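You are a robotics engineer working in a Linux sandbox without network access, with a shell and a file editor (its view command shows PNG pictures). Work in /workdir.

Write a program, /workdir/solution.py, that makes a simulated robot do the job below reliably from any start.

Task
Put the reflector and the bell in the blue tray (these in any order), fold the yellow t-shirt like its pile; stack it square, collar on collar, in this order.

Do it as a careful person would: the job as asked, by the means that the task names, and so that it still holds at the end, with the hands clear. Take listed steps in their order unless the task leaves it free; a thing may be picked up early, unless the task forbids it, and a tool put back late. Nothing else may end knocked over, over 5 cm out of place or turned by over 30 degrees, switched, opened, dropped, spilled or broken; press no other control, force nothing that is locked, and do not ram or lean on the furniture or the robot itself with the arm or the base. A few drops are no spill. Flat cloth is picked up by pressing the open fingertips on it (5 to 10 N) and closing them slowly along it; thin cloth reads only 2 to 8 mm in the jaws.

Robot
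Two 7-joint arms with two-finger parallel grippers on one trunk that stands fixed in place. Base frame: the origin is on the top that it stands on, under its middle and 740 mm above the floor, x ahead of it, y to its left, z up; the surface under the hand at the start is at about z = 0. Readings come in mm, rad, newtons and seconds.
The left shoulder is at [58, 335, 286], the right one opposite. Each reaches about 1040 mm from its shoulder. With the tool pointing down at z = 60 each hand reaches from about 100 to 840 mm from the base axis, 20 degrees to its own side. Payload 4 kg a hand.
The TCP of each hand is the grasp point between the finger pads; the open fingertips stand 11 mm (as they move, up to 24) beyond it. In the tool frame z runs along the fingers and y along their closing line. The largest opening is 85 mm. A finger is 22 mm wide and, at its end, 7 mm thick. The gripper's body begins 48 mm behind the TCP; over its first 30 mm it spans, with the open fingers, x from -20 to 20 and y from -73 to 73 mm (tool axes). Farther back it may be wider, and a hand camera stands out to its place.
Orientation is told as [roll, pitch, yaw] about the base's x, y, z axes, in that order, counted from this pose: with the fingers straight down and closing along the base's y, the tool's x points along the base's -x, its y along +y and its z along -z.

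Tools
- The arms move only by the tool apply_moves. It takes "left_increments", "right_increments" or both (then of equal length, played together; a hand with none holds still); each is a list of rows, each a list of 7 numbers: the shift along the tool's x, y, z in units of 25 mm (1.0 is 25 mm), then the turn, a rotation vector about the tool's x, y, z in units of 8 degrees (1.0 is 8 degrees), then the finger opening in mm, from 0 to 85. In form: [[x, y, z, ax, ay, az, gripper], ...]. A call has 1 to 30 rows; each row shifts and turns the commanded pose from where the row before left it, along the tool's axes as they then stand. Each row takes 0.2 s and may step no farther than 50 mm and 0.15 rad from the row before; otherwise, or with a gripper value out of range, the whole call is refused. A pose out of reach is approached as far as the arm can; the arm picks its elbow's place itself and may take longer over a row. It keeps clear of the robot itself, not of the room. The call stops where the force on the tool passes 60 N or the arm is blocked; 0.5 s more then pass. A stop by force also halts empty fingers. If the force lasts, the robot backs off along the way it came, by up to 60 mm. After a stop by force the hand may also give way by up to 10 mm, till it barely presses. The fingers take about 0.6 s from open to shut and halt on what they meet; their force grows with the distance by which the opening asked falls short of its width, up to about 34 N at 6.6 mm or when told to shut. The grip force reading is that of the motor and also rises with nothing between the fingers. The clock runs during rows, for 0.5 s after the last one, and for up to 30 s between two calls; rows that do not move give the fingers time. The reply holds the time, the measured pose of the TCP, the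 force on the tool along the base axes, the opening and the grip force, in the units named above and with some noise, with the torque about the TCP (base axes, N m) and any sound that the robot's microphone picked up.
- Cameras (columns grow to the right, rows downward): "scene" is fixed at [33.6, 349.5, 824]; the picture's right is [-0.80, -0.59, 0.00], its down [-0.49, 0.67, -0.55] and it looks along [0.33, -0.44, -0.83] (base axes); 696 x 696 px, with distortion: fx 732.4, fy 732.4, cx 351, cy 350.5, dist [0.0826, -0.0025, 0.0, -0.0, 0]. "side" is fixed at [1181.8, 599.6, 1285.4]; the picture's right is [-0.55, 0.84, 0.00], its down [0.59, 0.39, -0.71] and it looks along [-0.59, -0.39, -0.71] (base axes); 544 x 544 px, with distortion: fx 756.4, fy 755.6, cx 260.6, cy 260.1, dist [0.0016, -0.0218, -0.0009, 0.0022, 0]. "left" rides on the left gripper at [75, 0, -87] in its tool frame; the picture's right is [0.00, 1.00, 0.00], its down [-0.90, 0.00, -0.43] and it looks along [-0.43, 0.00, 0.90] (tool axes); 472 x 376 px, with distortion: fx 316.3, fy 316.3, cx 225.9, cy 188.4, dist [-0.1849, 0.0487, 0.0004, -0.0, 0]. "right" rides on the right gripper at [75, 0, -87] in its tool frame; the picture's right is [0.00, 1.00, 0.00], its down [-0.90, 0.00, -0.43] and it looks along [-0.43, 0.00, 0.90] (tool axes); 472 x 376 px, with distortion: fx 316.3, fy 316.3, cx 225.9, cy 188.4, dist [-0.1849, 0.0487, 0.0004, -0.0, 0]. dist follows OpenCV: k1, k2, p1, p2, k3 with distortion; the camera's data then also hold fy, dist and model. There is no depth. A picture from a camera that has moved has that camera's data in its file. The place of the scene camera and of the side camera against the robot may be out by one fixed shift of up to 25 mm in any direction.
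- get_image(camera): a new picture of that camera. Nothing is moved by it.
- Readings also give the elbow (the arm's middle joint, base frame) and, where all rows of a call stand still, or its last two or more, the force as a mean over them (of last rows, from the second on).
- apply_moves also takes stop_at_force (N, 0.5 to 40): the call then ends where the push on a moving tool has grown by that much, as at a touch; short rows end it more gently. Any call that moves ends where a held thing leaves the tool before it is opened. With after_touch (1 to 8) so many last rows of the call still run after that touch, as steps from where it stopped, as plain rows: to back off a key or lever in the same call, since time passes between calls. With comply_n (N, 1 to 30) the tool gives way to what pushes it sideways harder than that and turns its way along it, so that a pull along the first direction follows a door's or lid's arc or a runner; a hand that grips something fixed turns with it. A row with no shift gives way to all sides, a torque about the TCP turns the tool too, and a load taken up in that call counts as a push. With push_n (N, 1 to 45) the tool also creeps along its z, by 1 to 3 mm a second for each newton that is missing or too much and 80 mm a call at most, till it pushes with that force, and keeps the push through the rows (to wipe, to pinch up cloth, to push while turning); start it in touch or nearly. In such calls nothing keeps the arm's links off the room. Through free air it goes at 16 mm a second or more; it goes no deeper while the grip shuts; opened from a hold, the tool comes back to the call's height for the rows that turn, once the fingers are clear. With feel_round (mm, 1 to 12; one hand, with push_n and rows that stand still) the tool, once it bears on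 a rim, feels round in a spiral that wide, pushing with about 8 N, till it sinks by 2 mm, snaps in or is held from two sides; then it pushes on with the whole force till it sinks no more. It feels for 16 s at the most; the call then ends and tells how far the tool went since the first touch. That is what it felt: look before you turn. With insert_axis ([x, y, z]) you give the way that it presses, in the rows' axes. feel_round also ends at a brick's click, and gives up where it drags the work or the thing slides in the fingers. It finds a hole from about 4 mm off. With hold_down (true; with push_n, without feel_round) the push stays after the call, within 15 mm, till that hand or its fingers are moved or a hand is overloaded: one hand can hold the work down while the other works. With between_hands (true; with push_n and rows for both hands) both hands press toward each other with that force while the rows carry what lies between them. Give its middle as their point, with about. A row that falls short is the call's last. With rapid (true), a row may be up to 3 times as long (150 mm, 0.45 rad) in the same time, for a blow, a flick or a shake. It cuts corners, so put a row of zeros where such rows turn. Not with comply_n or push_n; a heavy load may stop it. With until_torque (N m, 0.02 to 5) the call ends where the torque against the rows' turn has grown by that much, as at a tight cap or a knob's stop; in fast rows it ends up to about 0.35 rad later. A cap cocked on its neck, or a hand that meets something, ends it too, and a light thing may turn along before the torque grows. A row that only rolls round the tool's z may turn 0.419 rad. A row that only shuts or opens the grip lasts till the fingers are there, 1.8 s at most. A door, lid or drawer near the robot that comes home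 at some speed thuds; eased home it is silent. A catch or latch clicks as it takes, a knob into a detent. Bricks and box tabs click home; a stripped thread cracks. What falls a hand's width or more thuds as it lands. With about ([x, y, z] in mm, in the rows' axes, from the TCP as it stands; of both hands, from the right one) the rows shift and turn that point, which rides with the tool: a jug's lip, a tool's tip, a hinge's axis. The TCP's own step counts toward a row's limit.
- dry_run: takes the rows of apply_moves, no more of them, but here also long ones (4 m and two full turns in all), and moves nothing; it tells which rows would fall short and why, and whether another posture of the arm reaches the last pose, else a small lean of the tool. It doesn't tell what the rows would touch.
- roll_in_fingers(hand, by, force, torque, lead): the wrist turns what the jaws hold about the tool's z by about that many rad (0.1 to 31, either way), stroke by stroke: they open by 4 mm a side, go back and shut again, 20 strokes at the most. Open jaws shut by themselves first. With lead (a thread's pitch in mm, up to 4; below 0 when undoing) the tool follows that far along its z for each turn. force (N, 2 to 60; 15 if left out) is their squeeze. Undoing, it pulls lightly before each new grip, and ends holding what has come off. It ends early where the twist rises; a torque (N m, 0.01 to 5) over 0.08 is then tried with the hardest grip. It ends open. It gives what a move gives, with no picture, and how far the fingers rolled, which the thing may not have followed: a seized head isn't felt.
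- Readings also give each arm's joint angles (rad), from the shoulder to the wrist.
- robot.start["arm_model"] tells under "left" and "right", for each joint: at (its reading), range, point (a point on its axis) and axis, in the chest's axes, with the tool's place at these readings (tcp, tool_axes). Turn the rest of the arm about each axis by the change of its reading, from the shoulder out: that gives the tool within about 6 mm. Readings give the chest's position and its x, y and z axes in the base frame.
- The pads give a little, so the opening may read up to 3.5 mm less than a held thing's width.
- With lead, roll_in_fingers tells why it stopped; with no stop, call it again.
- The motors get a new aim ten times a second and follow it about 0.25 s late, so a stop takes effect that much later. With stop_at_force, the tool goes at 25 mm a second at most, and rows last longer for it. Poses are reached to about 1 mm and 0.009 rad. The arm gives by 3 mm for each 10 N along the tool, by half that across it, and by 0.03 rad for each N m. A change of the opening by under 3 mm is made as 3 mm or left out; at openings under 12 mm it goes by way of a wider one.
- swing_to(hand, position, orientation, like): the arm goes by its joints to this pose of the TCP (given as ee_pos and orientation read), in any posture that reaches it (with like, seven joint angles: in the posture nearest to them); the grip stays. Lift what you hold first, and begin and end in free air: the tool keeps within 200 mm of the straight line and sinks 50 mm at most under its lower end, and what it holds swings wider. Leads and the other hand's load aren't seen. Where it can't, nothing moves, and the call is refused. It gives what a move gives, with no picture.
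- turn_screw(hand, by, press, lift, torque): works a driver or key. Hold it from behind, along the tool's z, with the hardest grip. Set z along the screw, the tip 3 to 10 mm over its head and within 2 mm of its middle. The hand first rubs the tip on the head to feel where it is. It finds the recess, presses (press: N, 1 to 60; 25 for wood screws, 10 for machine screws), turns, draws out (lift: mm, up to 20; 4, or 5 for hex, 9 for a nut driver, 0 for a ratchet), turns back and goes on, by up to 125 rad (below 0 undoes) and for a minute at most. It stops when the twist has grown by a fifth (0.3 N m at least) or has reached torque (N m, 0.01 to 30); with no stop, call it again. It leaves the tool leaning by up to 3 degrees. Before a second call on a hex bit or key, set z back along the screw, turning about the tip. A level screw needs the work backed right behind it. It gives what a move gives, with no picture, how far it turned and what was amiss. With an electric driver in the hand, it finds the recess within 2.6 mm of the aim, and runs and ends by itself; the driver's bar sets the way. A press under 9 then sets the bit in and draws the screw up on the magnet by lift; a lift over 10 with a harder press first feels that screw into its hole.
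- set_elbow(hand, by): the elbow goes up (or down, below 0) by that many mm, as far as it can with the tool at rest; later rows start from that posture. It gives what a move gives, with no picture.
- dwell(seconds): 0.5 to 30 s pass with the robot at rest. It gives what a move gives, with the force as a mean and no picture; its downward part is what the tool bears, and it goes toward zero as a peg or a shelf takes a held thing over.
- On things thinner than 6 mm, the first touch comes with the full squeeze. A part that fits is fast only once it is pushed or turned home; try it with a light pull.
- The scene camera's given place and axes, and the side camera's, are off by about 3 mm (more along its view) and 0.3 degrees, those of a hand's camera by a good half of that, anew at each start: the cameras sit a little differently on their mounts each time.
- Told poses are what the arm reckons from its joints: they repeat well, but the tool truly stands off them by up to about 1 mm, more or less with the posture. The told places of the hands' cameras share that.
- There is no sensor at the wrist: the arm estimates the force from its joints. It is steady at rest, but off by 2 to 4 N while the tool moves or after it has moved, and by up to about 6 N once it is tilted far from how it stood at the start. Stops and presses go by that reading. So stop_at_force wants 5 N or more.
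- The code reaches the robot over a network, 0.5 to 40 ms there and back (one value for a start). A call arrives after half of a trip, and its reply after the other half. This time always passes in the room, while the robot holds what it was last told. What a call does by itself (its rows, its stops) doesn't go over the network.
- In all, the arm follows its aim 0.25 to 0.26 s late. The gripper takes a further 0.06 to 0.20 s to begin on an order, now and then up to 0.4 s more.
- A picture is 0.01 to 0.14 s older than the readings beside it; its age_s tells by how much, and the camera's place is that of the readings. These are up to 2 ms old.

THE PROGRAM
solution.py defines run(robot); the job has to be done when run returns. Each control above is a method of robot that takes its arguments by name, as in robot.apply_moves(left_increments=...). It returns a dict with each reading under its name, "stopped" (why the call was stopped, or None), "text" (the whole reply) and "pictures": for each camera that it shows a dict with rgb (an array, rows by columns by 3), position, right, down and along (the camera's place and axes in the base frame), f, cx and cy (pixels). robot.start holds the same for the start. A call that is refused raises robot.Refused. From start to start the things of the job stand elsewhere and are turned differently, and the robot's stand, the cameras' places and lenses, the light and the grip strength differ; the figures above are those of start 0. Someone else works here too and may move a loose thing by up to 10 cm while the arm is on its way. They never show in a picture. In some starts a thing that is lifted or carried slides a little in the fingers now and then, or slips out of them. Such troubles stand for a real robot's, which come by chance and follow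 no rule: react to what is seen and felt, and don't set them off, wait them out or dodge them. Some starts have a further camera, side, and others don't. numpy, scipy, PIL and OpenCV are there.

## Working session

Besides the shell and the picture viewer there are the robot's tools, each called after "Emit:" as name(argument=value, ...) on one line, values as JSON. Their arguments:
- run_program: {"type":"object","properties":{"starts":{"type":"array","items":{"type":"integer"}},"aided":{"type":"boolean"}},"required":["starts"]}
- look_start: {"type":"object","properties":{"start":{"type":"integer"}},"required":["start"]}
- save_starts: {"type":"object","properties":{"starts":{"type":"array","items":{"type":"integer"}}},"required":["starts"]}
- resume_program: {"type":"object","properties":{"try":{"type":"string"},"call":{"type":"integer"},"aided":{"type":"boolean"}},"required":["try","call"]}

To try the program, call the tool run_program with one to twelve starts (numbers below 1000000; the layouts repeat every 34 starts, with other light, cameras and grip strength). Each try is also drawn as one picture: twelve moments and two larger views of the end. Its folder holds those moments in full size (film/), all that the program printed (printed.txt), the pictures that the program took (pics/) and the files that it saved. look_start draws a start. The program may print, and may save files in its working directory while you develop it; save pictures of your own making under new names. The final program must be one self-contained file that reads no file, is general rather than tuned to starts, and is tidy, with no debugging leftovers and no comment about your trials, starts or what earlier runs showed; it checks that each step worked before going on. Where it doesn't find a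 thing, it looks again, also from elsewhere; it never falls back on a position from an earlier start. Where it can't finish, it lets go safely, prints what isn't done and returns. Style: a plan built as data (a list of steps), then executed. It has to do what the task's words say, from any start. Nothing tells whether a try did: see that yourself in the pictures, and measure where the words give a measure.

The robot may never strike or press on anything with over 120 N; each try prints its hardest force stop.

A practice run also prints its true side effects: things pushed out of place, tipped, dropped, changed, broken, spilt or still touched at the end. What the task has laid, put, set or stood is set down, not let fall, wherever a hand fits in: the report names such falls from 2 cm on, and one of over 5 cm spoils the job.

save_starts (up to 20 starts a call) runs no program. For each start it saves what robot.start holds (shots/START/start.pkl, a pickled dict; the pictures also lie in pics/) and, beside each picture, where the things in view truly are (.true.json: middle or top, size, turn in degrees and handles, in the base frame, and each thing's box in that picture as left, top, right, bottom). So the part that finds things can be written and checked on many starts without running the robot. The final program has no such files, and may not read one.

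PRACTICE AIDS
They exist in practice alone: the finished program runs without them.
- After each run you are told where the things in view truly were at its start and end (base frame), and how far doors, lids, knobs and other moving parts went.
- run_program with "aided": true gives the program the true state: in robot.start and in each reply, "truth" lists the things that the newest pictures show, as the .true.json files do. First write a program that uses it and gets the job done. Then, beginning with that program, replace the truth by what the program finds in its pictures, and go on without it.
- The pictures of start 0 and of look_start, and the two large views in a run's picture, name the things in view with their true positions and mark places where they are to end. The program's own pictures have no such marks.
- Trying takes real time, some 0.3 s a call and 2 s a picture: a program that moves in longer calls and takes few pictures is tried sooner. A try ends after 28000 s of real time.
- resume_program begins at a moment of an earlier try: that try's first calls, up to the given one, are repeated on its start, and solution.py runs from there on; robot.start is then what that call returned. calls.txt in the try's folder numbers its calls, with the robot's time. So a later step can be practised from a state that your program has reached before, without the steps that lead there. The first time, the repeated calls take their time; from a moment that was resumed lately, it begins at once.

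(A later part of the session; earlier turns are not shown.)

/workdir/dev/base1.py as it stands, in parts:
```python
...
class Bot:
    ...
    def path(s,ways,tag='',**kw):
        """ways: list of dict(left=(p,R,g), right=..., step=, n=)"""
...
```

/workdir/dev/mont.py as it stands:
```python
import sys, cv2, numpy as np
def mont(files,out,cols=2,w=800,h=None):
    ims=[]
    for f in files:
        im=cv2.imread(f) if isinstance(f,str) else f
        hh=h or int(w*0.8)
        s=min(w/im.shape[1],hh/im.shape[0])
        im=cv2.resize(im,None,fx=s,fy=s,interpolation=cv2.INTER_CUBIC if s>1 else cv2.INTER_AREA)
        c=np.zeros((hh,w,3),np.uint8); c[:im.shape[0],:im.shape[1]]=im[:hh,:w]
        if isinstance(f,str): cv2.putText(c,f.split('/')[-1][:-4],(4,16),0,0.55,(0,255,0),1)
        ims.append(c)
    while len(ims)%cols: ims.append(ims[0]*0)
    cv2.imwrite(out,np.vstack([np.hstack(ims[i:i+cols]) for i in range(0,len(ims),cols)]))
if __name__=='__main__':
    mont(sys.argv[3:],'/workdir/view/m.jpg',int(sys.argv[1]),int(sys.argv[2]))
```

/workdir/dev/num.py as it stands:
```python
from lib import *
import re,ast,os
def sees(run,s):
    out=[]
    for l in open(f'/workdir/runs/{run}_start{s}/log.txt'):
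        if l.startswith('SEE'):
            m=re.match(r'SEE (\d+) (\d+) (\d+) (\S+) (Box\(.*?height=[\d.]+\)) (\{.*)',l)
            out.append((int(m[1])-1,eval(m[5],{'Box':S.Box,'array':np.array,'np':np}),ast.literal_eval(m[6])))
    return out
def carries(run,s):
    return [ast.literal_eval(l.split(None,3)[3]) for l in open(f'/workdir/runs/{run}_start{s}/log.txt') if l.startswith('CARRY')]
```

```bash
cd /workdir; cat src/i_steps.py src/j_plan.py; cat dev/hooks.py dev/x4.py
```

```text
# ---------------------------------------------------------------- handling the shirt

def backed_off(pose, distance):
    return pose - np.concatenate([distance * tool_axes(pose)[:, 2], np.zeros(3)])


def holding(arms, hands):
    return [hand for hand in hands if 0.8 < arms.width(hand) < 22]


def work_fingers(arms, hands, openings):
    """Append rows that set the openings in turn; the hands sway by a hair, so that no row waits for the fingers."""
    poses = {hand: arms.pose[hand] for hand in hands}
    for opening, sway in itertools.product(openings, (1.2, 0.0)):
        arms.add({hand: pose + [*(sway * heading(pose[3])), 0, 0, 0, 0] for hand, pose in poses.items()},
                 dict.fromkeys(hands, float(opening)))


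def pinch(arms, poses, opening):
    """Press the open fingertips on the cloth and close them slowly along it; returns the hands that hold it."""
    arms.pose = arms.measured()
    arms.add({hand: raised(pose, 14) for hand, pose in poses.items()})
    arms.add(poses, rows=2)
    work_fingers(arms, poses, [*np.arange(opening, 12, -7), 0])
    arms.play()
    for _ in range(3):
        stuck = [hand for hand in poses if arms.width(hand) > 14]
        if stuck:
            arms.add({hand: raised(arms.pose[hand], 2) for hand in stuck}, rows=3)
            arms.play()
    return holding(arms, poses)


def release(arms, hands):
    work_fingers(arms, hands, [34, 34])
    arms.add({hand: backed_off(arms.pose[hand], 40) for hand in hands}, step=20)
    arms.add({hand: in_free_air(arms.pose[hand], arms.pose[hand][2] + 50) for hand in hands})
    arms.play()


def follow_holding(arms, paths, step):
    """Follow paths that begin where the hands are; if the cloth slips out of one, go to their nearer end."""
    held = holding(arms, paths)
    arms.follow(paths, step)
    if arms.play(exact=False) and holding(arms, paths) == held:
        return True
    off = sum(np.linalg.norm(path[:, :3] - arms.pose[hand][:3], axis=1) for hand, path in paths.items())
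    reached = off.argmin()
    if holding(arms, paths):
        arms.follow({hand: path[reached::-1] if 2 * reached < len(off) - 1 else path[reached:]
                     for hand, path in paths.items()}, step)
        arms.play()
    return False


def draw_apart(arms, paths, step):
    """Lift the cloth and widen the hands' distance until it is taut; returns the rest of the paths, no wider."""
    spans = np.linalg.norm(paths["left"][:, :2] - paths["right"][:, :2], axis=1)
    if spans[3] - spans[2] < 15:
        return paths
    if not follow_holding(arms, {hand: path[:3] for hand, path in paths.items()}, step):
        return None
    arms.add({hand: path[3] for hand, path in paths.items()})
    taut = not arms.play(exact=False, stop_at_force=7)
    span = np.linalg.norm(arms.pose["left"][:2] - arms.pose["right"][:2]) - 12 if taut else np.inf
    narrower = np.zeros_like(paths["left"])
    narrower[:, :2] = over(spans - span)[:, None] / 2 * unit(paths["left"][:, :2] - paths["right"][:, :2])
    return {hand: (path - SIDE[hand] * narrower)[3:] for hand, path in paths.items()}


def carry_cloth(scene, options, opening=PINCH_OPENING, step=ROW_SHIFT, hang=False, enough=2):
    """Pinch the cloth, carry it along the easiest of the tracks and let go; tells whether it came along."""
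    arms = scene.arms
    paths, cost = easiest(options, arms.limits)
    if cost > TOO_TIGHT:
        raise Setback("the shirt is out of reach")
    for path in paths.values():
        path[0] = resting_on(path[0])
    goals = {hand: in_free_air(raised(path[0], 20), path[0, 2] + 70) for hand, path in paths.items()}
    resting = {OTHER[hand]: arms.aside(OTHER[hand], paths[hand]) for hand in paths if len(paths) == 1}
    arms.travel({**resting, **goals}, dict.fromkeys(paths, opening))
    scene.cloth = None
    carried = len(pinch(arms, {hand: path[0] for hand, path in paths.items()}, opening)) >= min(enough, len(paths))
    if carried:
        rest = draw_apart(arms, paths, step) if hang else paths
        carried = rest is not None and follow_holding(arms, rest, step)
    scene.held = [arms.pose[hand][:2] for hand in paths]
    release(arms, paths)
    return carried


def see_shirt(scene, z=5.0):
    """Look at the shirt where it is expected, and from elsewhere until all of its outline has been seen."""
    views, attempts = [], iter(range(5))
    while scene.cloth is None:
        if next(attempts, None) is None:
            raise Setback("the shirt is not in sight")
        if scene.shirt is None:
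            overview(scene)
            scene.shirt = spot_shirt(scene)
            continue
        outline = grown(scene.shirt, 25).corners()
        points = evenly(np.concatenate([outline, outline[:1]]), 90)
        points = scene.shirt.middle + 0.9 * (points - scene.shirt.middle)
        try:
            views.append(look_at(scene.arms, np.column_stack([points, 0 * points[:, 0]]), nearest=400, avoid=views))
            cloth = Cloth(views, scene.shirt.middle, z, scene.things["pile"])
        except Setback:
            scene.shirt = None
            continue
        scene.shirt = cloth.box
        if cloth.hidden < 10 or len(views) > 2:
            scene.cloth = cloth
    return scene.cloth


def expect(scene, frame, low, high, half_width):
    scene.shirt = Box(frame.point((low + high) / 2), frame.angle, high - low, 2 * half_width, 110.0)


def within_reach(scene, cloth, wished, depth=2.0):
    """The place on the cloth nearest to a wished one where the fingers find table and room."""
    places = cloth.sheet.xy[cloth.distances < -depth]
    places = places[(scene.table.distance(places) < -12) & (room(scene, places) > 20)]
    if not len(places):
        raise Setback("the shirt cannot be reached")
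    nearest = places[np.linalg.norm(places - wished, axis=1).argmin()]
    return wished if np.linalg.norm(nearest - wished) < cloth.sheet.cell else nearest


def hem_pinches(scene, cloth, corners):
    """Where to take the hem by two corners, in their order."""
    line = unit(corners[0].place - corners[1].place)
    inward = across(line) * np.sign(across(line) @ (corners[0].inward + corners[1].inward))
    return [within_reach(scene, cloth, corner.place + EDGE_INSET * inward - sign * CORNER_INSET * line)
            for corner, sign in zip(corners, (1, -1))]


def left_first(scene, corners):
    return sorted(corners, key=lambda corner: -scene.place.local(corner.place)[1])


def turn_over(scene, cloth):
    """Swap the hands on the hem, by way of setting it down crosswise, and spread the shirt on its other face."""
    pinches = hem_pinches(scene, cloth, cloth.corners_at(scene.frame.point(0, np.array([BODY_HALF, -BODY_HALF]))))
    if carry_cloth(scene, [crosswise_tracks(scene, pinches, side) for side in (1, -1)], hang=True):
        expect(scene, scene.place, 20, 350, 170)
        cloth = see_shirt(scene)
        swapped = cloth.corners_at(scene.held[::-1])
        if count_near(swapped, scene.held) == 2:
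            carry_cloth(scene, [spreading_tracks(scene, hem_pinches(scene, cloth, swapped))], hang=True)


def transfer(scene, packet, goal, flip, enough=2):
    """Carry the packet to a place, and note whether it lies on the pile then; tells whether all went as planned."""
    options = [transfer_tracks(packet, goal, flip, short) for short in (-25, 0, 25)]
    carried = carry_cloth(scene, options, PACKET_OPENING, step=35, enough=enough)
    pile, (left, right) = scene.things["pile"], scene.held
    scene.stacked = None
    if pile.distance((left + right) / 2) < 20:
        axis = across(unit(left - right)) * -np.sign(np.cos(pile.angle))
        middle = (left + right) / 2 + (packet.length / 2 - FOLD_OVERHANG) * axis
        scene.shirt, scene.stacked = None, Box(middle, bearing(axis), packet.length, packet.width, pile.height)
    return carried


def take_off_pile(scene):
    """Bring the packet back to the table, and let it fall open by lifting its shoulders."""
    place = scene.place
    if not transfer(scene, scene.stacked, Box(place.point(220), place.angle + np.pi, 0, 0), flip=False, enough=1):
        scene.shirt = scene.stacked = None
        return
    expect(scene, place, 90, 350, 110)
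    cloth = see_shirt(scene, 14.0)
    along = place.local(cloth.edge)[:, 0].min() + 28
    pinches = [within_reach(scene, cloth, place.point(along, 68 * SIDE[hand]), 6) for hand in HANDS]
    span = np.linalg.norm(pinches[0] - pinches[1]) + 8
    carry_cloth(scene, [opening_tracks(scene, pinches, span, SHOULDER_DROP)], hang=True)
    expect(scene, place, 0, SHIRT_LENGTH, BODY_HALF)


def spread_shirt(scene):
    """Lay the shirt out flat, front down: first by two far corners, to free the hem, then by the hem."""
    scene.place = scene.place or choose_frame(scene)
    if scene.stacked:
        take_off_pile(scene)
    for _ in range(9):
        cloth = see_shirt(scene)
        scene.frame = cloth.spread_frame(scene.place, scene.table)
        if scene.frame and not cloth.shows_print():
            return
        hem = cloth.hem(scene.held)
        if scene.frame:
            turn_over(scene, cloth)
        elif hem:
            carry_cloth(scene, [spreading_tracks(scene, hem_pinches(scene, cloth, left_first(scene, hem)))], hang=True)
        else:
            corners = sorted(cloth.far_corners(scene.held)[0], key=lambda corner: -corner.place[1])
            pinches = [within_reach(scene, cloth, corner.inside(14)) for corner in corners]
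            carry_cloth(scene, [opening_tracks(scene, pinches, CUFF_SPAN, CUFF_DROP)], hang=True)
        expect(scene, scene.place, 0, SHIRT_LENGTH, CUFF[1])
    raise Setback("the shirt does not lie flat")


def sleeve_pinch(scene, side):
    """The place (along, aside) nearest to the tip of a sleeve that sticks out, or None."""
    places = scene.cloth.sheet.xy[scene.cloth.distances < -9]
    local = scene.frame.local(places) * [1, side]
    free = ((scene.table.distance(places) < -16) & (room(scene, places) > 38)
            & (local[:, 0] > 250) & (local[:, 1] > SHOULDER_HALF + 22))
    return local[free][(local[free] @ [0.7, 1.0]).argmax()] if free.any() else None


def fold_side(scene, side):
    """Fold one side of the shirt, with its sleeve, over onto the back; again, if a part stays out."""
    frame = scene.frame
    for _ in range(4):
        cloth = see_shirt(scene, 7.0)
        edge, sleeve = cloth.sides(frame, 20, 60)[side], sleeve_pinch(scene, side)
        sleeves = [] if sleeve is None else [sleeve_track(frame, side, *sleeve)]
        if edge > HEM_HALF + 35:
            hems = hem_tracks(frame, side, cloth.ends(frame, 70)[0], edge)
            carry_cloth(scene, [shared for hem in hems for shared in either_way(sleeves + [hem])], step=35)
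        elif sleeves:
            carry_cloth(scene, either_way(sleeves), step=35)
        else:
            return
    raise Rumpled("the shirt's side does not stay folded")


def collar_end(scene, frame):
    """How far along the frame the collar ends; where it hangs over the table's edge, a part is out of sight."""
    end = scene.cloth.ends(frame, 75)[1]
    return max(end, SHIRT_LENGTH - 10) if scene.table.distance(frame.point(end)) > 5 else end


def fold_half(scene):
    """Bring the hem up toward the shoulders."""
    frame, cloth = scene.frame, see_shirt(scene, 7.0)
    low, high = cloth.sides(frame, 25, 90), cloth.sides(frame, 290, 350)
    if not (135 < low[1] + low[-1] < 200 and 155 < high[1] + high[-1] < 208):
        raise Rumpled("the folded sides do not leave the width of the pile")
    hem, chest = (frame.point(along, (sides[1] - sides[-1]) / 2)
                  for along, sides in ((cloth.ends(frame, 50)[0], low), (320, high)))
    scene.frame = frame = Box(hem, bearing(chest - hem), 0, 0)
    length = collar_end(scene, frame)
    tracks = half_tracks(frame, length, (low[1] + low[-1]) / 2)
    for track in tracks:
        track.points[0, :2] = within_reach(scene, cloth, track.points[0, :2])
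    if not carry_cloth(scene, either_way(tracks), STRIP_OPENING):
        raise Setback("the hem did not come along")
    expect(scene, frame, length - PACKET_LENGTH - 20, length + 20, SHOULDER_HALF + 20)


def stack(scene):
    """Turn the packet over onto the pile, collar on collar."""
    frame, cloth = scene.frame, see_shirt(scene, 14.0)
    fold, end = cloth.ends(frame, 50)[0], collar_end(scene, frame)
    aside = frame.local(cloth.sheet.xy[cloth.mask])[:, 1]
    if abs(end - fold - PILE_SIZE[0]) > 30 or np.ptp(aside) > PILE_SIZE[1] + 35:
        raise Rumpled("the packet does not have the size of the pile")
    packet = Box(frame.point((fold + end) / 2, aside.mean()), frame.angle, end - fold, 2 * SHOULDER_HALF)
    if not transfer(scene, packet, scene.locate("pile"), flip=True) and not scene.stacked:
        raise Setback("the packet did not come along")


def inspect_stack(scene):
    """How far the shirt's neck and chest are off their places, and how far any part juts out over the pile."""
    pile = scene.things["pile"]
    views = [look_at(scene.arms, disc(pile.point(0, aside), 200), nearest=420) for aside in (60, -60)]
    fronts = [front for front in (find_front(view, pile) for view in views) if front]
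    if not fronts:
        raise Rumpled("the shirt on the pile does not show its front")
    neck, chest = np.mean(fronts, 0) - [(pile.length / 2, 0), (pile.length / 2 - NECK_TO_PRINT, 0)]
    outline = Cloth(views, pile.middle, pile.height).edge
    return neck, chest, pile.distance(outline).max()


def square_up(scene):
    """Check that the shirt lies square on the pile; if it is only out of place, lift it and lay it anew."""
    for tries_left in (2, 1, 0):
        neck, chest, jut = inspect_stack(scene)
        if abs(neck[1]) < 17 and np.abs(chest).max() < 17 and jut < 16:
            return
        if not tries_left:
            raise Rumpled("the shirt does not lie square on the pile")
        laid, pile = scene.stacked, scene.things["pile"]
        skew = (neck[1] - chest[1]) / NECK_TO_PRINT
        goal = Box(laid.middle - turned(chest * [0.7, 0.7], np.array(pile.angle)), laid.angle - 0.6 * skew, 0, 0, pile.height)
        if not transfer(scene, laid, goal, flip=False) and not scene.stacked:
            raise Rumpled("the shirt has come off the pile")


def keep_in_tray(scene):
    """Make sure that the small things have stayed in the tray."""
    for name in SMALL_THINGS:
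        put_in_tray(scene, name)


def clear_hands(scene):
    scene.arms.go_home()
# ---------------------------------------------------------------- the plan

@dataclass
class Step:
    aim: str
    action: callable
    arguments: tuple = ()
    needs_shape: bool = False   # whether the step builds on the shape that the shirt was given before


SPREAD = Step("spread the shirt out, front down", spread_shirt)
PLAN = [
    Step("look over the table", survey),
    *(Step(f"put the {name} in the tray", put_in_tray, (name,)) for name in SMALL_THINGS),
    SPREAD,
    Step("fold the shirt's left side in", fold_side, (1,), needs_shape=True),
    Step("fold the shirt's right side in", fold_side, (-1,), needs_shape=True),
    Step("fold the shirt in half", fold_half, needs_shape=True),
    Step("stack the shirt on its pile", stack, needs_shape=True),
    Step("have the shirt lie square on its pile", square_up, needs_shape=True),
    Step("check the things in the tray", keep_in_tray),
    Step("take the hands clear", clear_hands),
]
TRIES_PER_STEP, FRESH_STARTS = 4, 4


def carry_out(scene, step):
    """Try a step until it has worked; returns what kept it from working, or None."""
    problem = None
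    for _ in range(TRIES_PER_STEP):
        try:
            return step.action(scene, *step.arguments)
        except Setback as setback:
            problem = setback
        with contextlib.suppress(Setback):
            let_go(scene.arms)
        if isinstance(problem, Rumpled) and step.needs_shape:
            break
    return problem


def run(robot):
    scene, index, fresh_starts = Scene(robot), 0, 0
    while index < len(PLAN):
        step = PLAN[index]
        problem = carry_out(scene, step)
        if not problem:
            index += 1
        elif step.needs_shape and fresh_starts < FRESH_STARTS:
            index, fresh_starts = PLAN.index(SPREAD), fresh_starts + 1
        else:
            print(f"Stopped, as {problem}. Not done:", "; ".join(step.aim for step in PLAN[index:-1]))
            with contextlib.suppress(Setback):
                clear_hands(scene)
            return
    print("The job is done.")
# ---- experiment
import os, time, pickle
START=int(os.getcwd().split('start')[-1]); VAR=START//34
LOG=open('log.txt','w')
def log(*a): print(*a,file=LOG,flush=True)
_call=Arms.call
def call(self,control,**k):
    t0=time.time(); _call(self,control,**k); r=self.reading
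    dev=[np.round(np.linalg.norm(posture(h,pose_from_reading(h,r))[2][14]-r[h+'_elbow'])) for h in HANDS]
    log(self.robot.n,control,'t %.1f real %.0f'%(r['time'],time.time()-t0),r['stopped'],[(h[0],r[h+'_ee_pos'],r[h+'_ft_force'],r[h+'_gripper_width']) for h in HANDS],'elb',*dev)
    if 'reach' in r['text'] or 'block' in str(r['stopped']): log('   TEXT',repr([l for l in r['text'].split('\n') if 'reach' in l or 'short' in l]),[r[h+'_joint angles'] for h in HANDS])
Arms.call=call
TRUTH={}
class Rob:
    def __init__(s,r): s.r=r; s.start=r.start; s.Refused=r.Refused; s.n=0; s.note(r.start)
    def note(s,x):
        for t in x.get('truth',[]):
            if not (t['name'].startswith('folded') and t['centre'][2]<20): TRUTH[t['name']]=t
    def __getattr__(s,n):
        def f(**k):
            x=getattr(s.r,n)(**k); s.note(x); s.n+=1; return x
        return f
_snap=snap; VIEWS=[]
def snap(arms,hand,*a,**k):
    v=_snap(arms,hand,*a,**k); VIEWS.append(v)
    pickle.dump(dict(v.__dict__,hand=hand,truth=dict(TRUTH)),open('v%03d.pkl'%len(VIEWS),'wb')); log('VIEW',len(VIEWS),hand); return v
_see=see_shirt
def see_shirt(scene,*a,**k):
    c=_see(scene,*a,**k); log('SEE',len(VIEWS),scene.arms.robot.n,round(c.area),c.hidden,scene.frame or scene.place,TRUTH.get('yellow t-shirt',{})); return c
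_easiest=easiest
_carry=carry_cloth
def carry_cloth(scene,options,*a,**k):
    p,c=_easiest(options,scene.arms.limits)
    log('CARRY',scene.arms.robot.n,round(c,1),{h:np.round(np.r_[q[0,:3],np.degrees(q[0,3:]),q[-1,:3],np.degrees(q[-1,3:])]).tolist() for h,q in p.items()})
    D=lambda v: v.__dict__ if isinstance(v,Box) else v
    pickle.dump(dict(table=D(scene.table),shirt=D(scene.shirt),frame=D(scene.frame),place=D(scene.place),fixed=[b.__dict__ for b in scene.fixed],things={n:b.__dict__ for n,b in scene.things.items()}),open('state%03d.pkl'%scene.arms.robot.n,'wb'))
    r=_carry(scene,options,*a,**k); log('CARRIED',r)
    if not r: print('LOST',end=' ')
    return r
_pinch=pinch
def pinch(arms,poses,*a,**k):
    r=_pinch(arms,poses,*a,**k); print([arms.width(h) for h in poses],end=' '); return r
PACKET_GRIP=(42.,56.)[VAR%2]
_see2=see_shirt
def see_shirt(scene,*a,**k): return scene.cloth or _see2(scene,*a,**k)
_fh=follow_holding
def shirt(): T=TRUTH.get('yellow t-shirt',{}); return {k:T.get(k) for k in ('neck','own_corners','top_z')}
def follow_holding(arms,paths,step):
    n=len(next(iter(paths.values())))
    if step!=35 or n!=10 or 'truth' not in arms.robot.start: return _fh(arms,paths,step)
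    a=0
    for b in (2,4,6,9):
        if not _fh(arms,{h:p[a:b+1] for h,p in paths.items()},step): log('LOSTAT',b); return False
        a=b
        if b==4: arms.add(rows=3); arms.play()
        if b in (2,4):
            for c in ('scene','side'):
                if c in arms.robot.start['pictures']: arms.robot.get_image(camera=c)
        arms.robot.get_image(camera='left'); log('HANG',arms.robot.n,b,{**shirt(),**{h:np.round(arms.measured()[h],2).tolist() for h in HANDS}})
    return True
_ins=inspect_stack; NI=[0]
def inspect_stack(scene):
    r=_ins(scene); NI[0]+=1; log('INSPECT',len(VIEWS),np.round(r[0]),np.round(r[1]),round(r[2]),shirt()); print('| neck',np.round(r[0]),'chest',np.round(r[1]),'jut',round(r[2]),end=' ')
    return r
_co=carry_out
def carry_out(scene,step):
    f=step.action
    def g(*a):
        try: return f(*a)
        except Setback as e: print('SETBACK',f.__name__,e); log('SETBACK',type(e).__name__,e); raise
    log('STEP',step.aim); return _co(scene,Step(step.aim,g,step.arguments,step.needs_shape))
_run=run
def run(robot):
    _run(Rob(robot)); log('END',len(VIEWS),TRUTH)
FRESH_STARTS=1
```

```bash
cd /workdir; ls; ls dev; ls runs 2>/dev/null | tail -30; cat dev/lib.py dev/chain.py dev/pk.py dev/final.py
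```

```text
dev
pics
runs
shots
solution.py
src
src_v12
src_v13
src_v17
start0
view
base0.py
base1.py
body.py
build.sh
cal.py
chain.py
e1.py
e2.py
e3.py
e4.py
ed.py
exp.json
final.py
frames.pkl
fw.py
geo.pkl
geo.py
hang.py
hooks.py
lib.py
maps.py
marks.py
mock.py
mock5.py
mont.py
num.py
overview.py
own.py
piles.pkl
pk.py
rect.py
replay.py
sp.py
st.py
stages.py
t.py
t1.py
t2.py
t3.pkl
t3.py
t4.py
t58.py
t_close.py
t_find.py
t_model.py
t_mosaic.py
util.py
vv.py
widths.py
x1.py
x2.py
x3.py
x4.py
x5.py
x6.py
z2.py
z3.py
zoom.py
015_start12
015_start3
015_start6
016_start172
017_start204
017_start212
017_start215
017_start217
017_start226
017_start230
017_start239
017_start240
017_start244
017_start257
017_start258
017_start270
018_start272
018_start279
018_start280
018_start285
018_start298
018_start304
018_start308
018_start312
018_start317
018_start323
018_start326
018_start328
019_start285
020_start272
import sys, glob, pickle, types, numpy as np, cv2
sys.path.insert(0,'/workdir/dev')
from mont import mont
S=types.ModuleType('sol'); sys.modules['sol']=S
for f in sorted(glob.glob('/workdir/src/*.py')): exec(compile(open(f).read(),f,'exec'),S.__dict__)
def views(run,s):
    out=[]
    for f in sorted(glob.glob(f'/workdir/runs/{run}_start{s}/v*.pkl')):
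        v=S.View.__new__(S.View); v.__dict__.update(pickle.load(open(f,'rb'))); out.append(v)
    return out
def show(ims,cols,w,h=None): mont([np.ascontiguousarray(i[...,::-1]) for i in ims],'/workdir/view/m.jpg',cols,w,h)
def px(sheet,xy): 
    c=(np.asarray(xy)[...,:2]-sheet.low)/sheet.cell; return np.round(c[...,::-1]).astype(np.int32)
def poly(im,sheet,xy,col=(0,255,0),closed=True,th=1): cv2.polylines(im,[px(sheet,xy)],closed,col,th)
def dot(im,sheet,xy,col=(255,0,0),r=3): cv2.circle(im,tuple(map(int,px(sheet,xy))),r,col,-1)
def text(im,t,at=(5,20),s=.6): cv2.putText(im,str(t),at,0,s,(0,255,0),2 if s>.5 else 1)
def geo(L):
    g=pickle.load(open('/workdir/dev/geo.pkl','rb'))[L]
    sc=types.SimpleNamespace(table=S.Box(**g['table']),fixed=[S.Box(**b) for b in g['fixed']],things={k:S.Box(**g[k]) for k in ('tray','pile')},cuffs=g['cuffs'],heap=g['heap'])
    sc.arms=types.SimpleNamespace(limits=S.Limits(sc.fixed+list(sc.things.values()))); return sc
def draw(sc,L=''):
    sh=S.Sheet((-200,-900),(1000,900),5.); im=np.zeros(sh.shape+(3,),np.uint8)
    cv2.fillPoly(im,[px(sh,sc.table.corners())],(110,75,50))
    for b in sc.fixed: poly(im,sh,b.corners(),(255,255,255))
    cv2.fillPoly(im,[px(sh,sc.things['tray'].corners())],(0,60,200)); cv2.fillPoly(im,[px(sh,sc.things['pile'].corners())],(200,170,0))
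    dot(im,sh,sc.things['pile'].point(100),(0,0,0))
    for c in ((0,0),(60,330),(60,-330)): dot(im,sh,c,(200,200,200),10)
    poly(im,sh,sc.cuffs,(255,0,255),False); text(im,L); return im,sh
from num import *
from final import pile_truth
run=sys.argv[1]
for s in sys.argv[2:]:
    V=views(run,s); L=open(f'/workdir/runs/{run}_start{s}/log.txt').read().split('\n'); E=sees(run,s)
    idx=lambda key: sum(l.startswith('SEE') for l in L[:next(k for k,l in enumerate(L) if l.startswith(key))])
    try: n=idx('STEP stack'); n0=idx('STEP fold the shirt\'s left')-1
    except StopIteration: continue
    fr=E[n0+1][1]; out=[]
    for k,f,T in E[n0:n+1]:
        c=S.Cloth([V[k]],np.array(T['centre'][:2]),8.)
        try: sd=c.sides(fr,290,350); sd=(round(sd[1]),-round(sd[-1]))
        except Exception: sd=None
        try: sm=c.sides(fr,215,235); sm=(round(sm[1]),-round(sm[-1]))
        except Exception: sm=None
        out.append(f"neck {fr.local(T['neck']).round().astype(int).tolist()} mid{sm} chest{sd}")
    print(s,' | '.join(out))
    i=next(k for k,l in enumerate(L) if l.startswith('STEP stack')); C=ast.literal_eval(next(l for l in L[i:] if l.startswith('CARRY ')).split(None,3)[3])
    a,b=np.array(C['left'][:2]),np.array(C['right'][:2]); e=S.unit(a-b); T=E[n][2]; d=np.array(T['neck'][:2])-(a+b)/2
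    c=S.Cloth([V[E[n][0]]],np.array(T['centre'][:2]),14.)
    H=[ast.literal_eval(l[l.index('{'):]) for l in L[i:] if l.startswith('HANG')][:4]
    def lat(h): p,q=np.array(h['left'][:3]),np.array(h['right'][:3]); return round((np.array(h['neck'])-(p+q)/2)[:2]@S.unit((p-q)[:2]))
    print('     pinch: neck lateral %.0f along %.0f z %.0f'%(d@e,abs(d@S.across(e)),T['neck'][2]),'insets',[-round(float(c.distance(p[None])[0])) for p in (a,b)],'hang',[lat(h) for h in H],'L',[round(h['left'][2]-h['neck'][2]) for h in H[:2]],'lean',C['left'][4:6],C['right'][4:6],[np.degrees(H[1][h][4:]).round().tolist() for h in ('left','right')] if H else '')
# pk.py RUN starts: strip and packet before the transfer, in the frame
from num import *
run=sys.argv[1]; W=int(os.environ.get('W',300)); ims=[]
for s in sys.argv[2:]:
    V=views(run,s); L=open(f'/workdir/runs/{run}_start{s}/log.txt').read().split('\n')
    i=next(k for k,l in enumerate(L) if l.startswith('STEP stack')); n=sum(l.startswith('SEE') for l in L[:i]); E=sees(run,s)
    fr=E[n][1]
    for k,_,T in E[n-1:n+1]:
        v=V[k]; a=np.linspace(470,-20,W*49//30); b=np.linspace(150,-150,W)
        P=np.dstack([fr.point(a[:,None]+0*b[None],b[None]+0*a[:,None]),np.full((len(a),W),10. if k==E[n-1][0] else 20.)])
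        im=cv2.remap(v.rgb,v.pixels(P).astype(np.float32),None,cv2.INTER_CUBIC)
        to=lambda p:(int((150-fr.local(p)[1])*W/300),int((470-fr.local(p)[0])*W/300))
        for j,p in enumerate(T['own_corners']+[T['neck']]): cv2.circle(im,to(np.array(p)),3,[(255,0,0),(0,0,255),(255,255,255),(0,0,0),(0,255,0)][j],-1)
        text(im,f"{s} top {T['top_z']:.0f}",s=.5); ims.append(im)
    print(s,[fr.local(np.array(p)).round().tolist()+[p[2]] for p in T['own_corners']+[T['neck']]])
show(ims,6,W,W*49//30)
# final.py TRY[:k]... : last top view, in the true pile's frame
from lib import *
import os
def pile_truth(V,s):
    T=([pickle.load(open('/workdir/dev/piles.pkl','rb')).get(int(s)%34)]+[v.truth['folded yellow t-shirt'] for v in V if 'folded yellow t-shirt' in v.truth])[-1]
    return S.Box(np.array(T['centre'][:2]),np.radians(T['yaw']+90),229.,189.,42.)
def crop(v,p,z,W,R=175):
    g=np.linspace(-R,R,W); P=np.dstack([p.point(-g[:,None]+0*g[None],-g[None]+0*g[:,None]),np.full((W,W),z)])
    im=cv2.remap(v.rgb,v.pixels(P).astype(np.float32),None,cv2.INTER_CUBIC)
    to=lambda xy:np.round((R-p.local(xy)[...,::-1])*W/(2*R)).astype(np.int32)
    return im,to
if __name__=='__main__':
    ims=[]; W=int(os.environ.get('W',380))
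    for a in sys.argv[1:]:
        a,_,k=a.partition(':'); run,s=a.split('_start'); V=views(run,s); p=pile_truth(V,s)
        top=[i for i,v in enumerate(V) if -S.unit(np.r_[p.middle,50]-v.position)[2]>.8]; k=int(k) if k else top[-1]; v=V[k]; T=v.truth['yellow t-shirt']
        im,to=crop(v,p,58.,W); cv2.polylines(im,[to(p.corners())],True,(0,255,0),1)
        for c in T['corners']: cv2.circle(im,tuple(map(int,to(np.array(c)))),3,(255,0,0),-1)
        text(im,f"{run}_{s} top {T['top_z']:.0f} z {T['centre'][2]:.0f}",s=.5); ims.append(im)
        print(a,'centre',p.local(T['centre']).round(),'neck',p.local(T['neck']).round(),'corners',p.local(np.array(T['corners'])).round().astype(int).tolist(),'top',T['top_z'],T['lies_open'])
    show(ims,int(os.environ.get('C',4)),W,W)
```

```bash
cd /workdir/dev; export OMP_NUM_THREADS=1; cat num.py; W=260 python3 pk.py 018 304 308 323 328 272 285; ls ../runs/018_start304 | head -40; cat ../runs/018_start304/printed.txt
```

```text
from lib import *
import re,ast,os
def sees(run,s):
    out=[]
    for l in open(f'/workdir/runs/{run}_start{s}/log.txt'):
        if l.startswith('SEE'):
            m=re.match(r'SEE (\d+) (\d+) (\d+) (\S+) (Box\(.*?height=[\d.]+\)) (\{.*)',l)
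            out.append((int(m[1])-1,eval(m[5],{'Box':S.Box,'array':np.array,'np':np}),ast.literal_eval(m[6])))
    return out
def carries(run,s):
    return [ast.literal_eval(l.split(None,3)[3]) for l in open(f'/workdir/runs/{run}_start{s}/log.txt') if l.startswith('CARRY')]
304 [[400.0, -9.0, 31.0], [414.0, 43.0, 7.0], [327.0, -27.0, 17.0], [327.0, 32.0, 16.0], [421.0, 15.0, 2.0]]
308 [[357.0, -6.0, 49.0], [373.0, 48.0, 27.0], [331.0, -24.0, 11.0], [353.0, 30.0, 11.0], [388.0, 10.0, -51.0]]
323 [[343.0, -15.0, 34.0], [359.0, 30.0, 19.0], [318.0, -31.0, 14.0], [312.0, 42.0, 12.0], [411.0, 4.0, 2.0]]
328 [[323.0, -29.0, 51.0], [368.0, 42.0, 19.0], [338.0, -20.0, 6.0], [328.0, 45.0, 10.0], [405.0, 4.0, -19.0]]
272 [[370.0, -15.0, 25.0], [389.0, 22.0, 21.0], [301.0, -34.0, 12.0], [339.0, -39.0, 15.0], [421.0, -10.0, 2.0]]
285 [[369.0, -16.0, 35.0], [346.0, 28.0, 33.0], [293.0, -16.0, 17.0], [332.0, 25.0, 13.0], [400.0, 7.0, -1.0]]
calls.txt
film
film.png
log.txt
pics
printed.txt
solution.py
state048.pkl
state064.pkl
state073.pkl
state083.pkl
state089.pkl
state098.pkl
state118.pkl
state138.pkl
state159.pkl
state180.pkl
state186.pkl
state205.pkl
state216.pkl
state226.pkl
state232.pkl
state242.pkl
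state250.pkl
state260.pkl
state268.pkl
state274.pkl
state282.pkl
state302.pkl
state322.pkl
v001.pkl
v002.pkl
v003.pkl
v004.pkl
v005.pkl
v006.pkl
v007.pkl
v008.pkl
v009.pkl
v010.pkl
[4.5, 2.5] [2.5, 2.8] [4.0, 2.0] [1.5, 5.2] [7.5, 3.2] [8.0, 7.2] | neck [ -1. -23.] chest [  5. -10.] jut 27 [7.5, 7.5] | neck [-12. -17.] chest [-13.  -8.] jut 24 [8.5, 6.5] | neck [-15.  -6.] chest [-18.  -3.] jut 21 SETBACK square_up the shirt does not lie square on the pile
[7.5, 6.8] [6.0, 3.5] [3.5, 3.2] SETBACK spread_shirt the move ended early: out of reach
[3.5, 4.5] [3.5, 3.2] [3.2, 4.8] [4.8, 2.5] [2.8, 4.8] [3.5, 2.5] [4.5, 2.5] [2.0, 4.0] [4.5, 3.5] [8.0, 8.0] | neck [-19. -19.] chest [-14. -16.] jut 38 [8.5, 8.5] | neck [-19.  -1.] chest [-21.  -4.] jut 21 [8.0, 8.5] | neck [-19.  -5.] chest [-22.   4.] jut 28 SETBACK square_up the shirt does not lie square on the pile
Stopped, as the shirt does not lie square on the pile. Not done: have the shirt lie square on its pile; check the things in the tray
```

View /workdir/view/m.jpg

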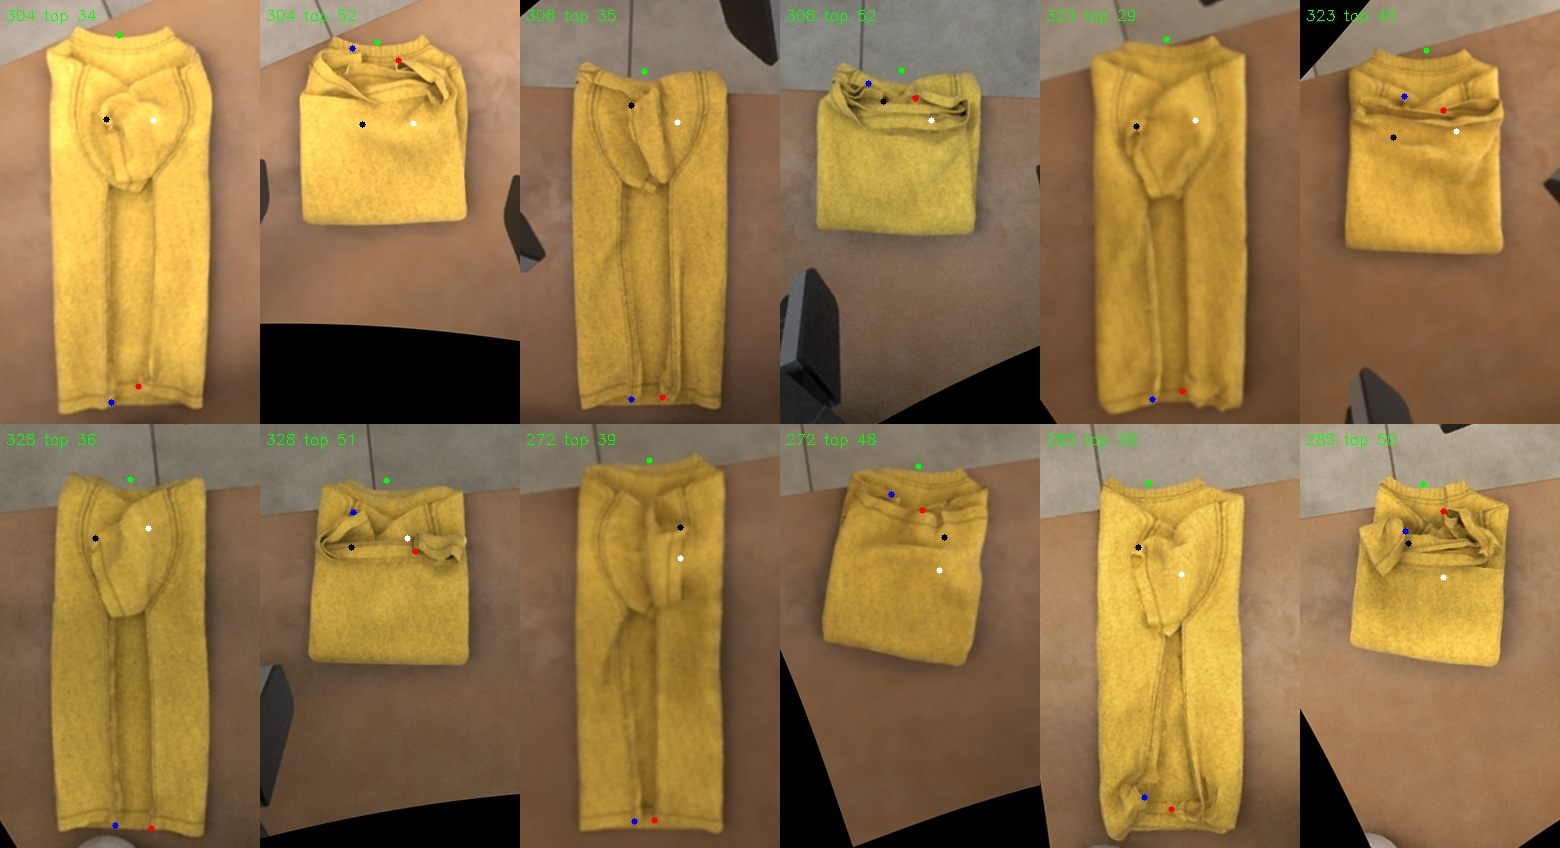

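```bash
cd /workdir/dev; export OMP_NUM_THREADS=1; ls ../runs/018_start304/pics | head -60 | tr '\n' ' '; grep -h HANG ../runs/018_start304/log.txt | head -4 | cut -c1-60; cat mont.py; cat t4.py; cat fw.py; cat sp.py
```

```text
000_left.json 000_left.png 000_right.json 000_right.png 000_scene.json 000_scene.png 000_side.json 000_side.png 007_left.json 007_left.png 008_right.json 008_right.png 011_left.json 011_left.png 012_right.json 012_right.png 014_left.json 014_left.png 017_right.json 017_right.png 021_left.json 021_left.png 023_left.json 023_left.png 026_right.json 026_right.png 037_left.json 037_left.png 039_left.json 039_left.png 041_left.json 041_left.png 044_right.json 044_right.png 047_right.json 047_right.png 057_left.json 057_left.png 060_left.json 060_left.png 063_left.json 063_left.png 079_left.json 079_left.png 082_left.json 082_left.png 084_left.json 084_left.png 094_right.json 094_right.png 096_left.json 096_left.png 106_left.json 106_left.png 109_left.json 109_left.png 116_left.json 116_left.png 125_left.json 125_left.png HANG 104 2 {'neck': [410.0, -150.0, 38.0], 'own_corners': [[
HANG 109 4 {'neck': [205.0, 216.0, 59.0], 'own_corners': [[2
HANG 111 6 {'neck': [183.0, 219.0, 5.0], 'own_corners': [[22
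HANG 113 9 {'neck': [207.0, 233.0, 43.0], 'own_corners': [[2
import sys, cv2, numpy as np
def mont(files,out,cols=2,w=800,h=None):
    ims=[]
    for f in files:
        im=cv2.imread(f) if isinstance(f,str) else f
        hh=h or int(w*0.8)
        s=min(w/im.shape[1],hh/im.shape[0])
        im=cv2.resize(im,None,fx=s,fy=s,interpolation=cv2.INTER_CUBIC if s>1 else cv2.INTER_AREA)
        c=np.zeros((hh,w,3),np.uint8); c[:im.shape[0],:im.shape[1]]=im[:hh,:w]
        if isinstance(f,str): cv2.putText(c,f.split('/')[-1][:-4],(4,16),0,0.55,(0,255,0),1)
        ims.append(c)
    while len(ims)%cols: ims.append(ims[0]*0)
    cv2.imwrite(out,np.vstack([np.hstack(ims[i:i+cols]) for i in range(0,len(ims),cols)]))
if __name__=='__main__':
    mont(sys.argv[3:],'/workdir/view/m.jpg',int(sys.argv[1]),int(sys.argv[2]))
from lib import *
import time
F={}; ims=[]
for L in range(34):
    sc=geo(L); t=time.time(); f=S.choose_frame(sc); F[L]=f.__dict__
    im,sh=draw(sc,L)
    poly(im,sh,f.point(*S.mirrored([(0,0),(0,158),(250,158),(250,175),(332,228),(400,160),(432,50)]).T),(0,255,0))
    ims.append(im[20:190,40:320])
pickle.dump(F,open('frames.pkl','wb'))
show(ims,6,280,170)
from num import *
def limits(run,s,n):
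    st=pickle.load(open(f'/workdir/runs/{run}_start{s}/state{n:03d}.pkl','rb'))
    return S.Limits([S.Box(**b) for b in st['fixed']]+[S.Box(**st['things'][k]) for k in ('tray','pile')]),st
if __name__=='__main__':
  for s in ('317','312','326','323'):
    L=open(f'/workdir/runs/018_start{s}/log.txt').read().split('\n'); last=None
    for l in L:
        if l.startswith('CARRY '): last=l
        if 'no free way' in l:
            n=int(last.split()[1]); C=ast.literal_eval(last.split(None,3)[3]); lim,st=limits('018',s,n)
            P={h:np.r_[q[:3],np.radians(q[3:6])] for h,q in C.items()}; G={h:S.in_free_air(S.raised(p,20),p[2]+70) for h,p in P.items()}
            print(s,n,last.split()[2],{h:q[:6] for h,q in C.items()})
            for h in P:
                home=S.from_polar(h,[0,400,330,0,0,0])
                for H in (150,300):
                    r=S.route(h,home,G[h],H); f=np.concatenate([r,[P[h]]]); j,sp,_=S.posture(h,f)
                    print('  ',h,H,S.strain(h,f,lim)[0].round(),'span',sp[-3:].round(),'j',j[-3].round(2))
# sp.py RUN_start ...: spread shirt's upper part in its frame
from num import *
def spread(run,s):
    V=views(run,s); L=open(f'/workdir/runs/{run}_start{s}/log.txt').read().split('\n'); E=sees(run,s)
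    for i,(k,f,T) in enumerate(E):
        if T['lies_open']>.85 and np.linalg.norm(f.local((np.array(T['own_corners'][0])+T['own_corners'][1])/2))<90:
            try: c=S.Cloth([V[k]],np.array(T['centre'][:2]),5.)
            except Exception: continue
            fr=c.spread_frame(f,S.Box(np.zeros(2),0,1e4,1e4))
            if fr: return V[k],fr,T,c
if __name__=='__main__':
  ims=[]; W=500
  for a in sys.argv[1:]:
    r=spread(*a.split('_start'))
    if not r: print('none',a); continue
    v,fr,T,c=r; al=np.linspace(460,180,280); b=np.linspace(250,-250,W)
    P=np.dstack([fr.point(al[:,None]+0*b[None],b[None]+0*al[:,None]),np.full((len(al),W),5.)])
    im=cv2.remap(v.rgb,v.pixels(P).astype(np.float32),None,cv2.INTER_CUBIC)
    n=fr.local(T['neck']); cv2.circle(im,(int(250-n[1]),int(460-n[0])),3,(255,0,0),-1); cv2.line(im,(250,200),(250,280),(0,0,255)); text(im,f'{a[-3:]} {n.round()}',s=.5); ims.append(im)
  show(ims,3,W,280)
```

```bash
cd /workdir/dev; export OMP_NUM_THREADS=1; cat > hp.py <<'E'
# hp.py RUN waypoint starts: the left camera's picture at that waypoint of the first transfer
from num import *
run,b=sys.argv[1:3]; fs=[]
for s in sys.argv[3:]:
    l=[l for l in open(f'/workdir/runs/{run}_start{s}/log.txt') if l.startswith('HANG') and l.split()[2]==b]
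    if not l: continue
    n=int(l[0].split()[1]); c=[f for f in glob.glob(f'/workdir/runs/{run}_start{s}/pics/*_left.png') if abs(int(os.path.basename(f)[:3])-n)<=1]
    fs.append(sorted(c)[-1])
mont(fs,'/workdir/view/m.jpg',3,472,376)
E
python3 hp.py 018 9 304 308 323 328 272 285 279 280 326
```

```text
Traceback (most recent call last):
  File "/workdir/dev/hp.py", line 8, in <module>
    fs.append(sorted(c)[-1])
              ~~~~~~~~~^^^^
IndexError: list index out of range
```

View /workdir/view/m.jpg

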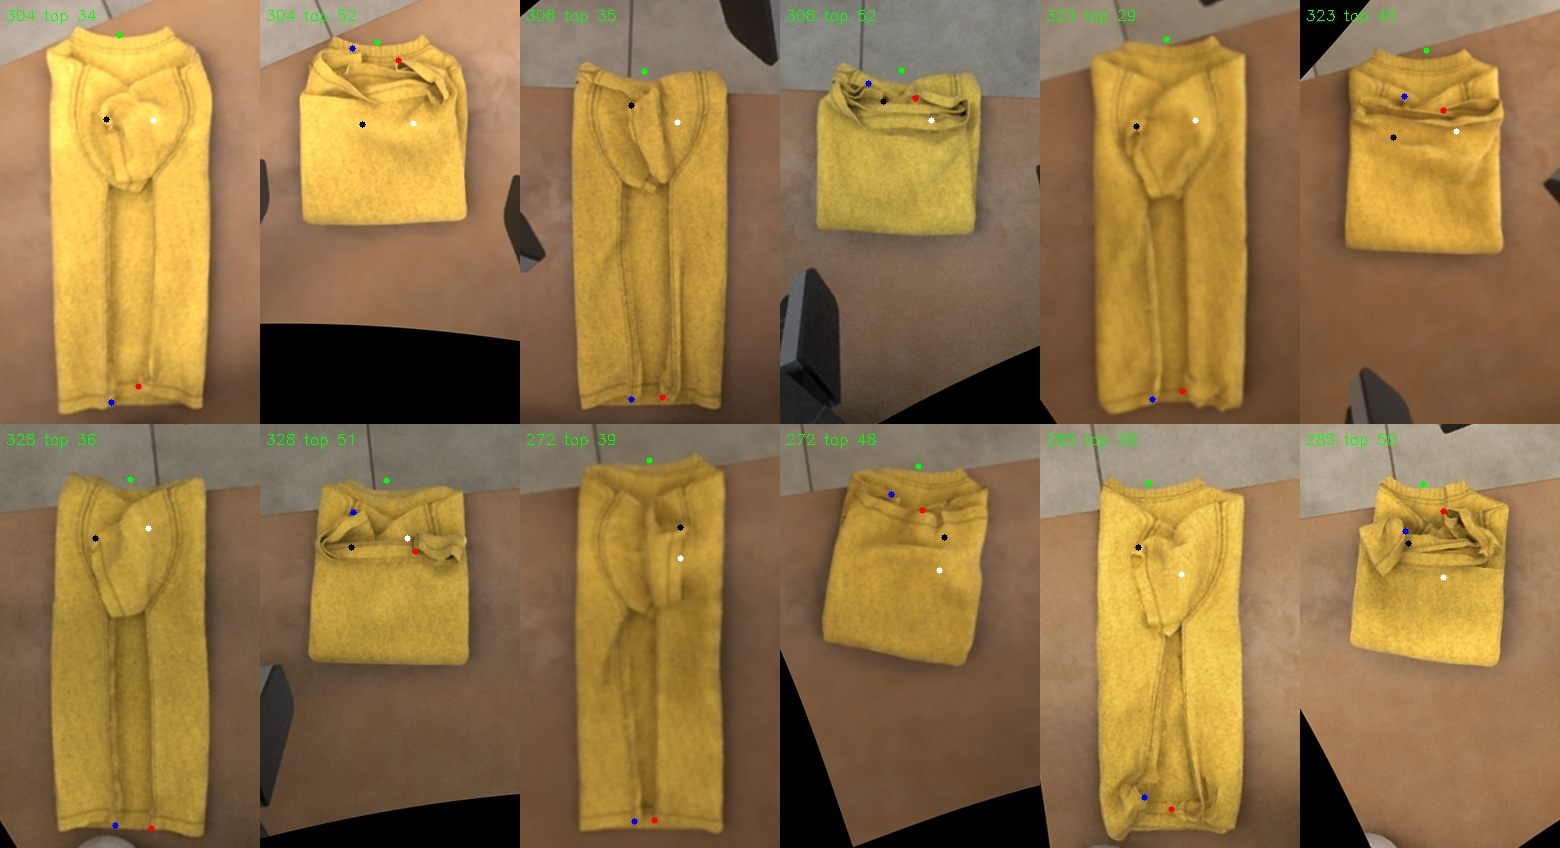

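```bash
cd /workdir/dev; ls ../runs/018_start304/pics/*.png | xargs -n1 basename | tr '\n' ' '; sed -n 95,120p ../runs/018_start304/calls.txt | cut -c1-150; cat hang.py | head -30
```

```text
000_left.png 000_right.png 000_scene.png 000_side.png 007_left.png 008_right.png 011_left.png 012_right.png 014_left.png 017_right.png 021_left.png 023_left.png 026_right.png 037_left.png 039_left.png 041_left.png 044_right.png 047_right.png 057_left.png 060_left.png 063_left.png 079_left.png 082_left.png 084_left.png 094_right.png 096_left.png 106_left.png 109_left.png 116_left.png 125_left.png 127_right.png 132_scene.png 133_side.png 134_left.png 137_scene.png 138_side.png 139_left.png 141_left.png 143_left.png 146_right.png 149_right.png 153_scene.png 154_side.png 155_left.png 158_scene.png 159_side.png 160_left.png 162_left.png 164_left.png 167_right.png 169_right.png 174_scene.png 175_side.png 176_left.png 179_scene.png 180_side.png 181_left.png 183_left.png 185_left.png 188_right.png 190_right.png 196_scene.png 197_side.png 198_left.png 201_scene.png 202_side.png 203_left.png 205_left.png 207_left.png 214_left.png 221_left.png 240_left.png 242_left.png 252_right.png 254_left.png 263_left.png 265_left.png 272_left.png 281_left.png 283_left.png 292_left.png 301_right.png 303_left.png 312_left.png 318_left.png 325_left.png 327_left.png 331_scene.png 332_side.png 333_left.png 336_scene.png 337_side.png 338_left.png 340_left.png 342_left.png 345_right.png 347_right.png 351_scene.png 352_side.png 353_left.png 356_scene.png 357_side.png 358_left.png 360_left.png 362_left.png 365_right.png 367_right.png 371_scene.png 372_side.png 373_left.png 376_scene.png 377_side.png 378_left.png 380_left.png 382_left.png 385_right.png 387_right.png 95 258.8 s apply_moves
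96 258.8 s get_image
97 264.0 s apply_moves
98 264.0 s get_image
99 271.6 s apply_moves
100 276.1 s apply_moves
101 278.4 s apply_moves
102 278.4 s get_image
103 278.4 s get_image
104 278.5 s get_image
105 282.2 s apply_moves
106 283.3 s apply_moves
107 283.3 s get_image
108 283.3 s get_image
109 283.3 s get_image
110 284.6 s apply_moves
111 284.6 s get_image
112 287.1 s apply_moves
113 287.1 s get_image
114 289.4 s apply_moves
115 294.9 s apply_moves
116 294.9 s get_image
117 298.7 s apply_moves
118 298.7 s get_image
119 304.6 s apply_moves
120 309.1 s apply_moves
from lib import *
import ast,re
from final import pile_truth
for s in sys.argv[2:]:
    L=[l for l in open(f'/workdir/runs/{sys.argv[1]}_start{s}/log.txt') if l.startswith('HANG')][:4]
    out=[]
    for l in L:
        d=ast.literal_eval(l[l.index('{'):]); a,b=np.array(d['left'][:3]),np.array(d['right'][:3]); m=(a+b)/2; e=S.unit((a-b)[:2]); f=-S.across(e)
        g=lambda p:[round((np.array(p)-m)[:2]@e),round((np.array(p)-m)[:2]@f),round(p[2]-m[2])]
        out.append((g(d['neck']),[g(c)[0] for c in d['own_corners'][:2]]))
    print(s,out)
```

```bash
cd /workdir/dev; export OMP_NUM_THREADS=1; cat > hp.py <<'E'
# hp.py RUN starts: the left camera's picture at the end of the first transfer
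from num import *
run=sys.argv[1]; fs=[]
for s in sys.argv[2:]:
    F=sorted(glob.glob(f'/workdir/runs/{run}_start{s}/pics/*.png')); k=[i for i,f in enumerate(F) if 'scene' in f]
    if len(k)<3: continue
    fs.append([f for f in F[k[2]:] if f.endswith('left.png')][2])
mont(fs,'/workdir/view/m.jpg',3,472,376)
E
python3 hp.py 018 304 308 323 328 272 285 279 280 326
```

```text
(no output)
```

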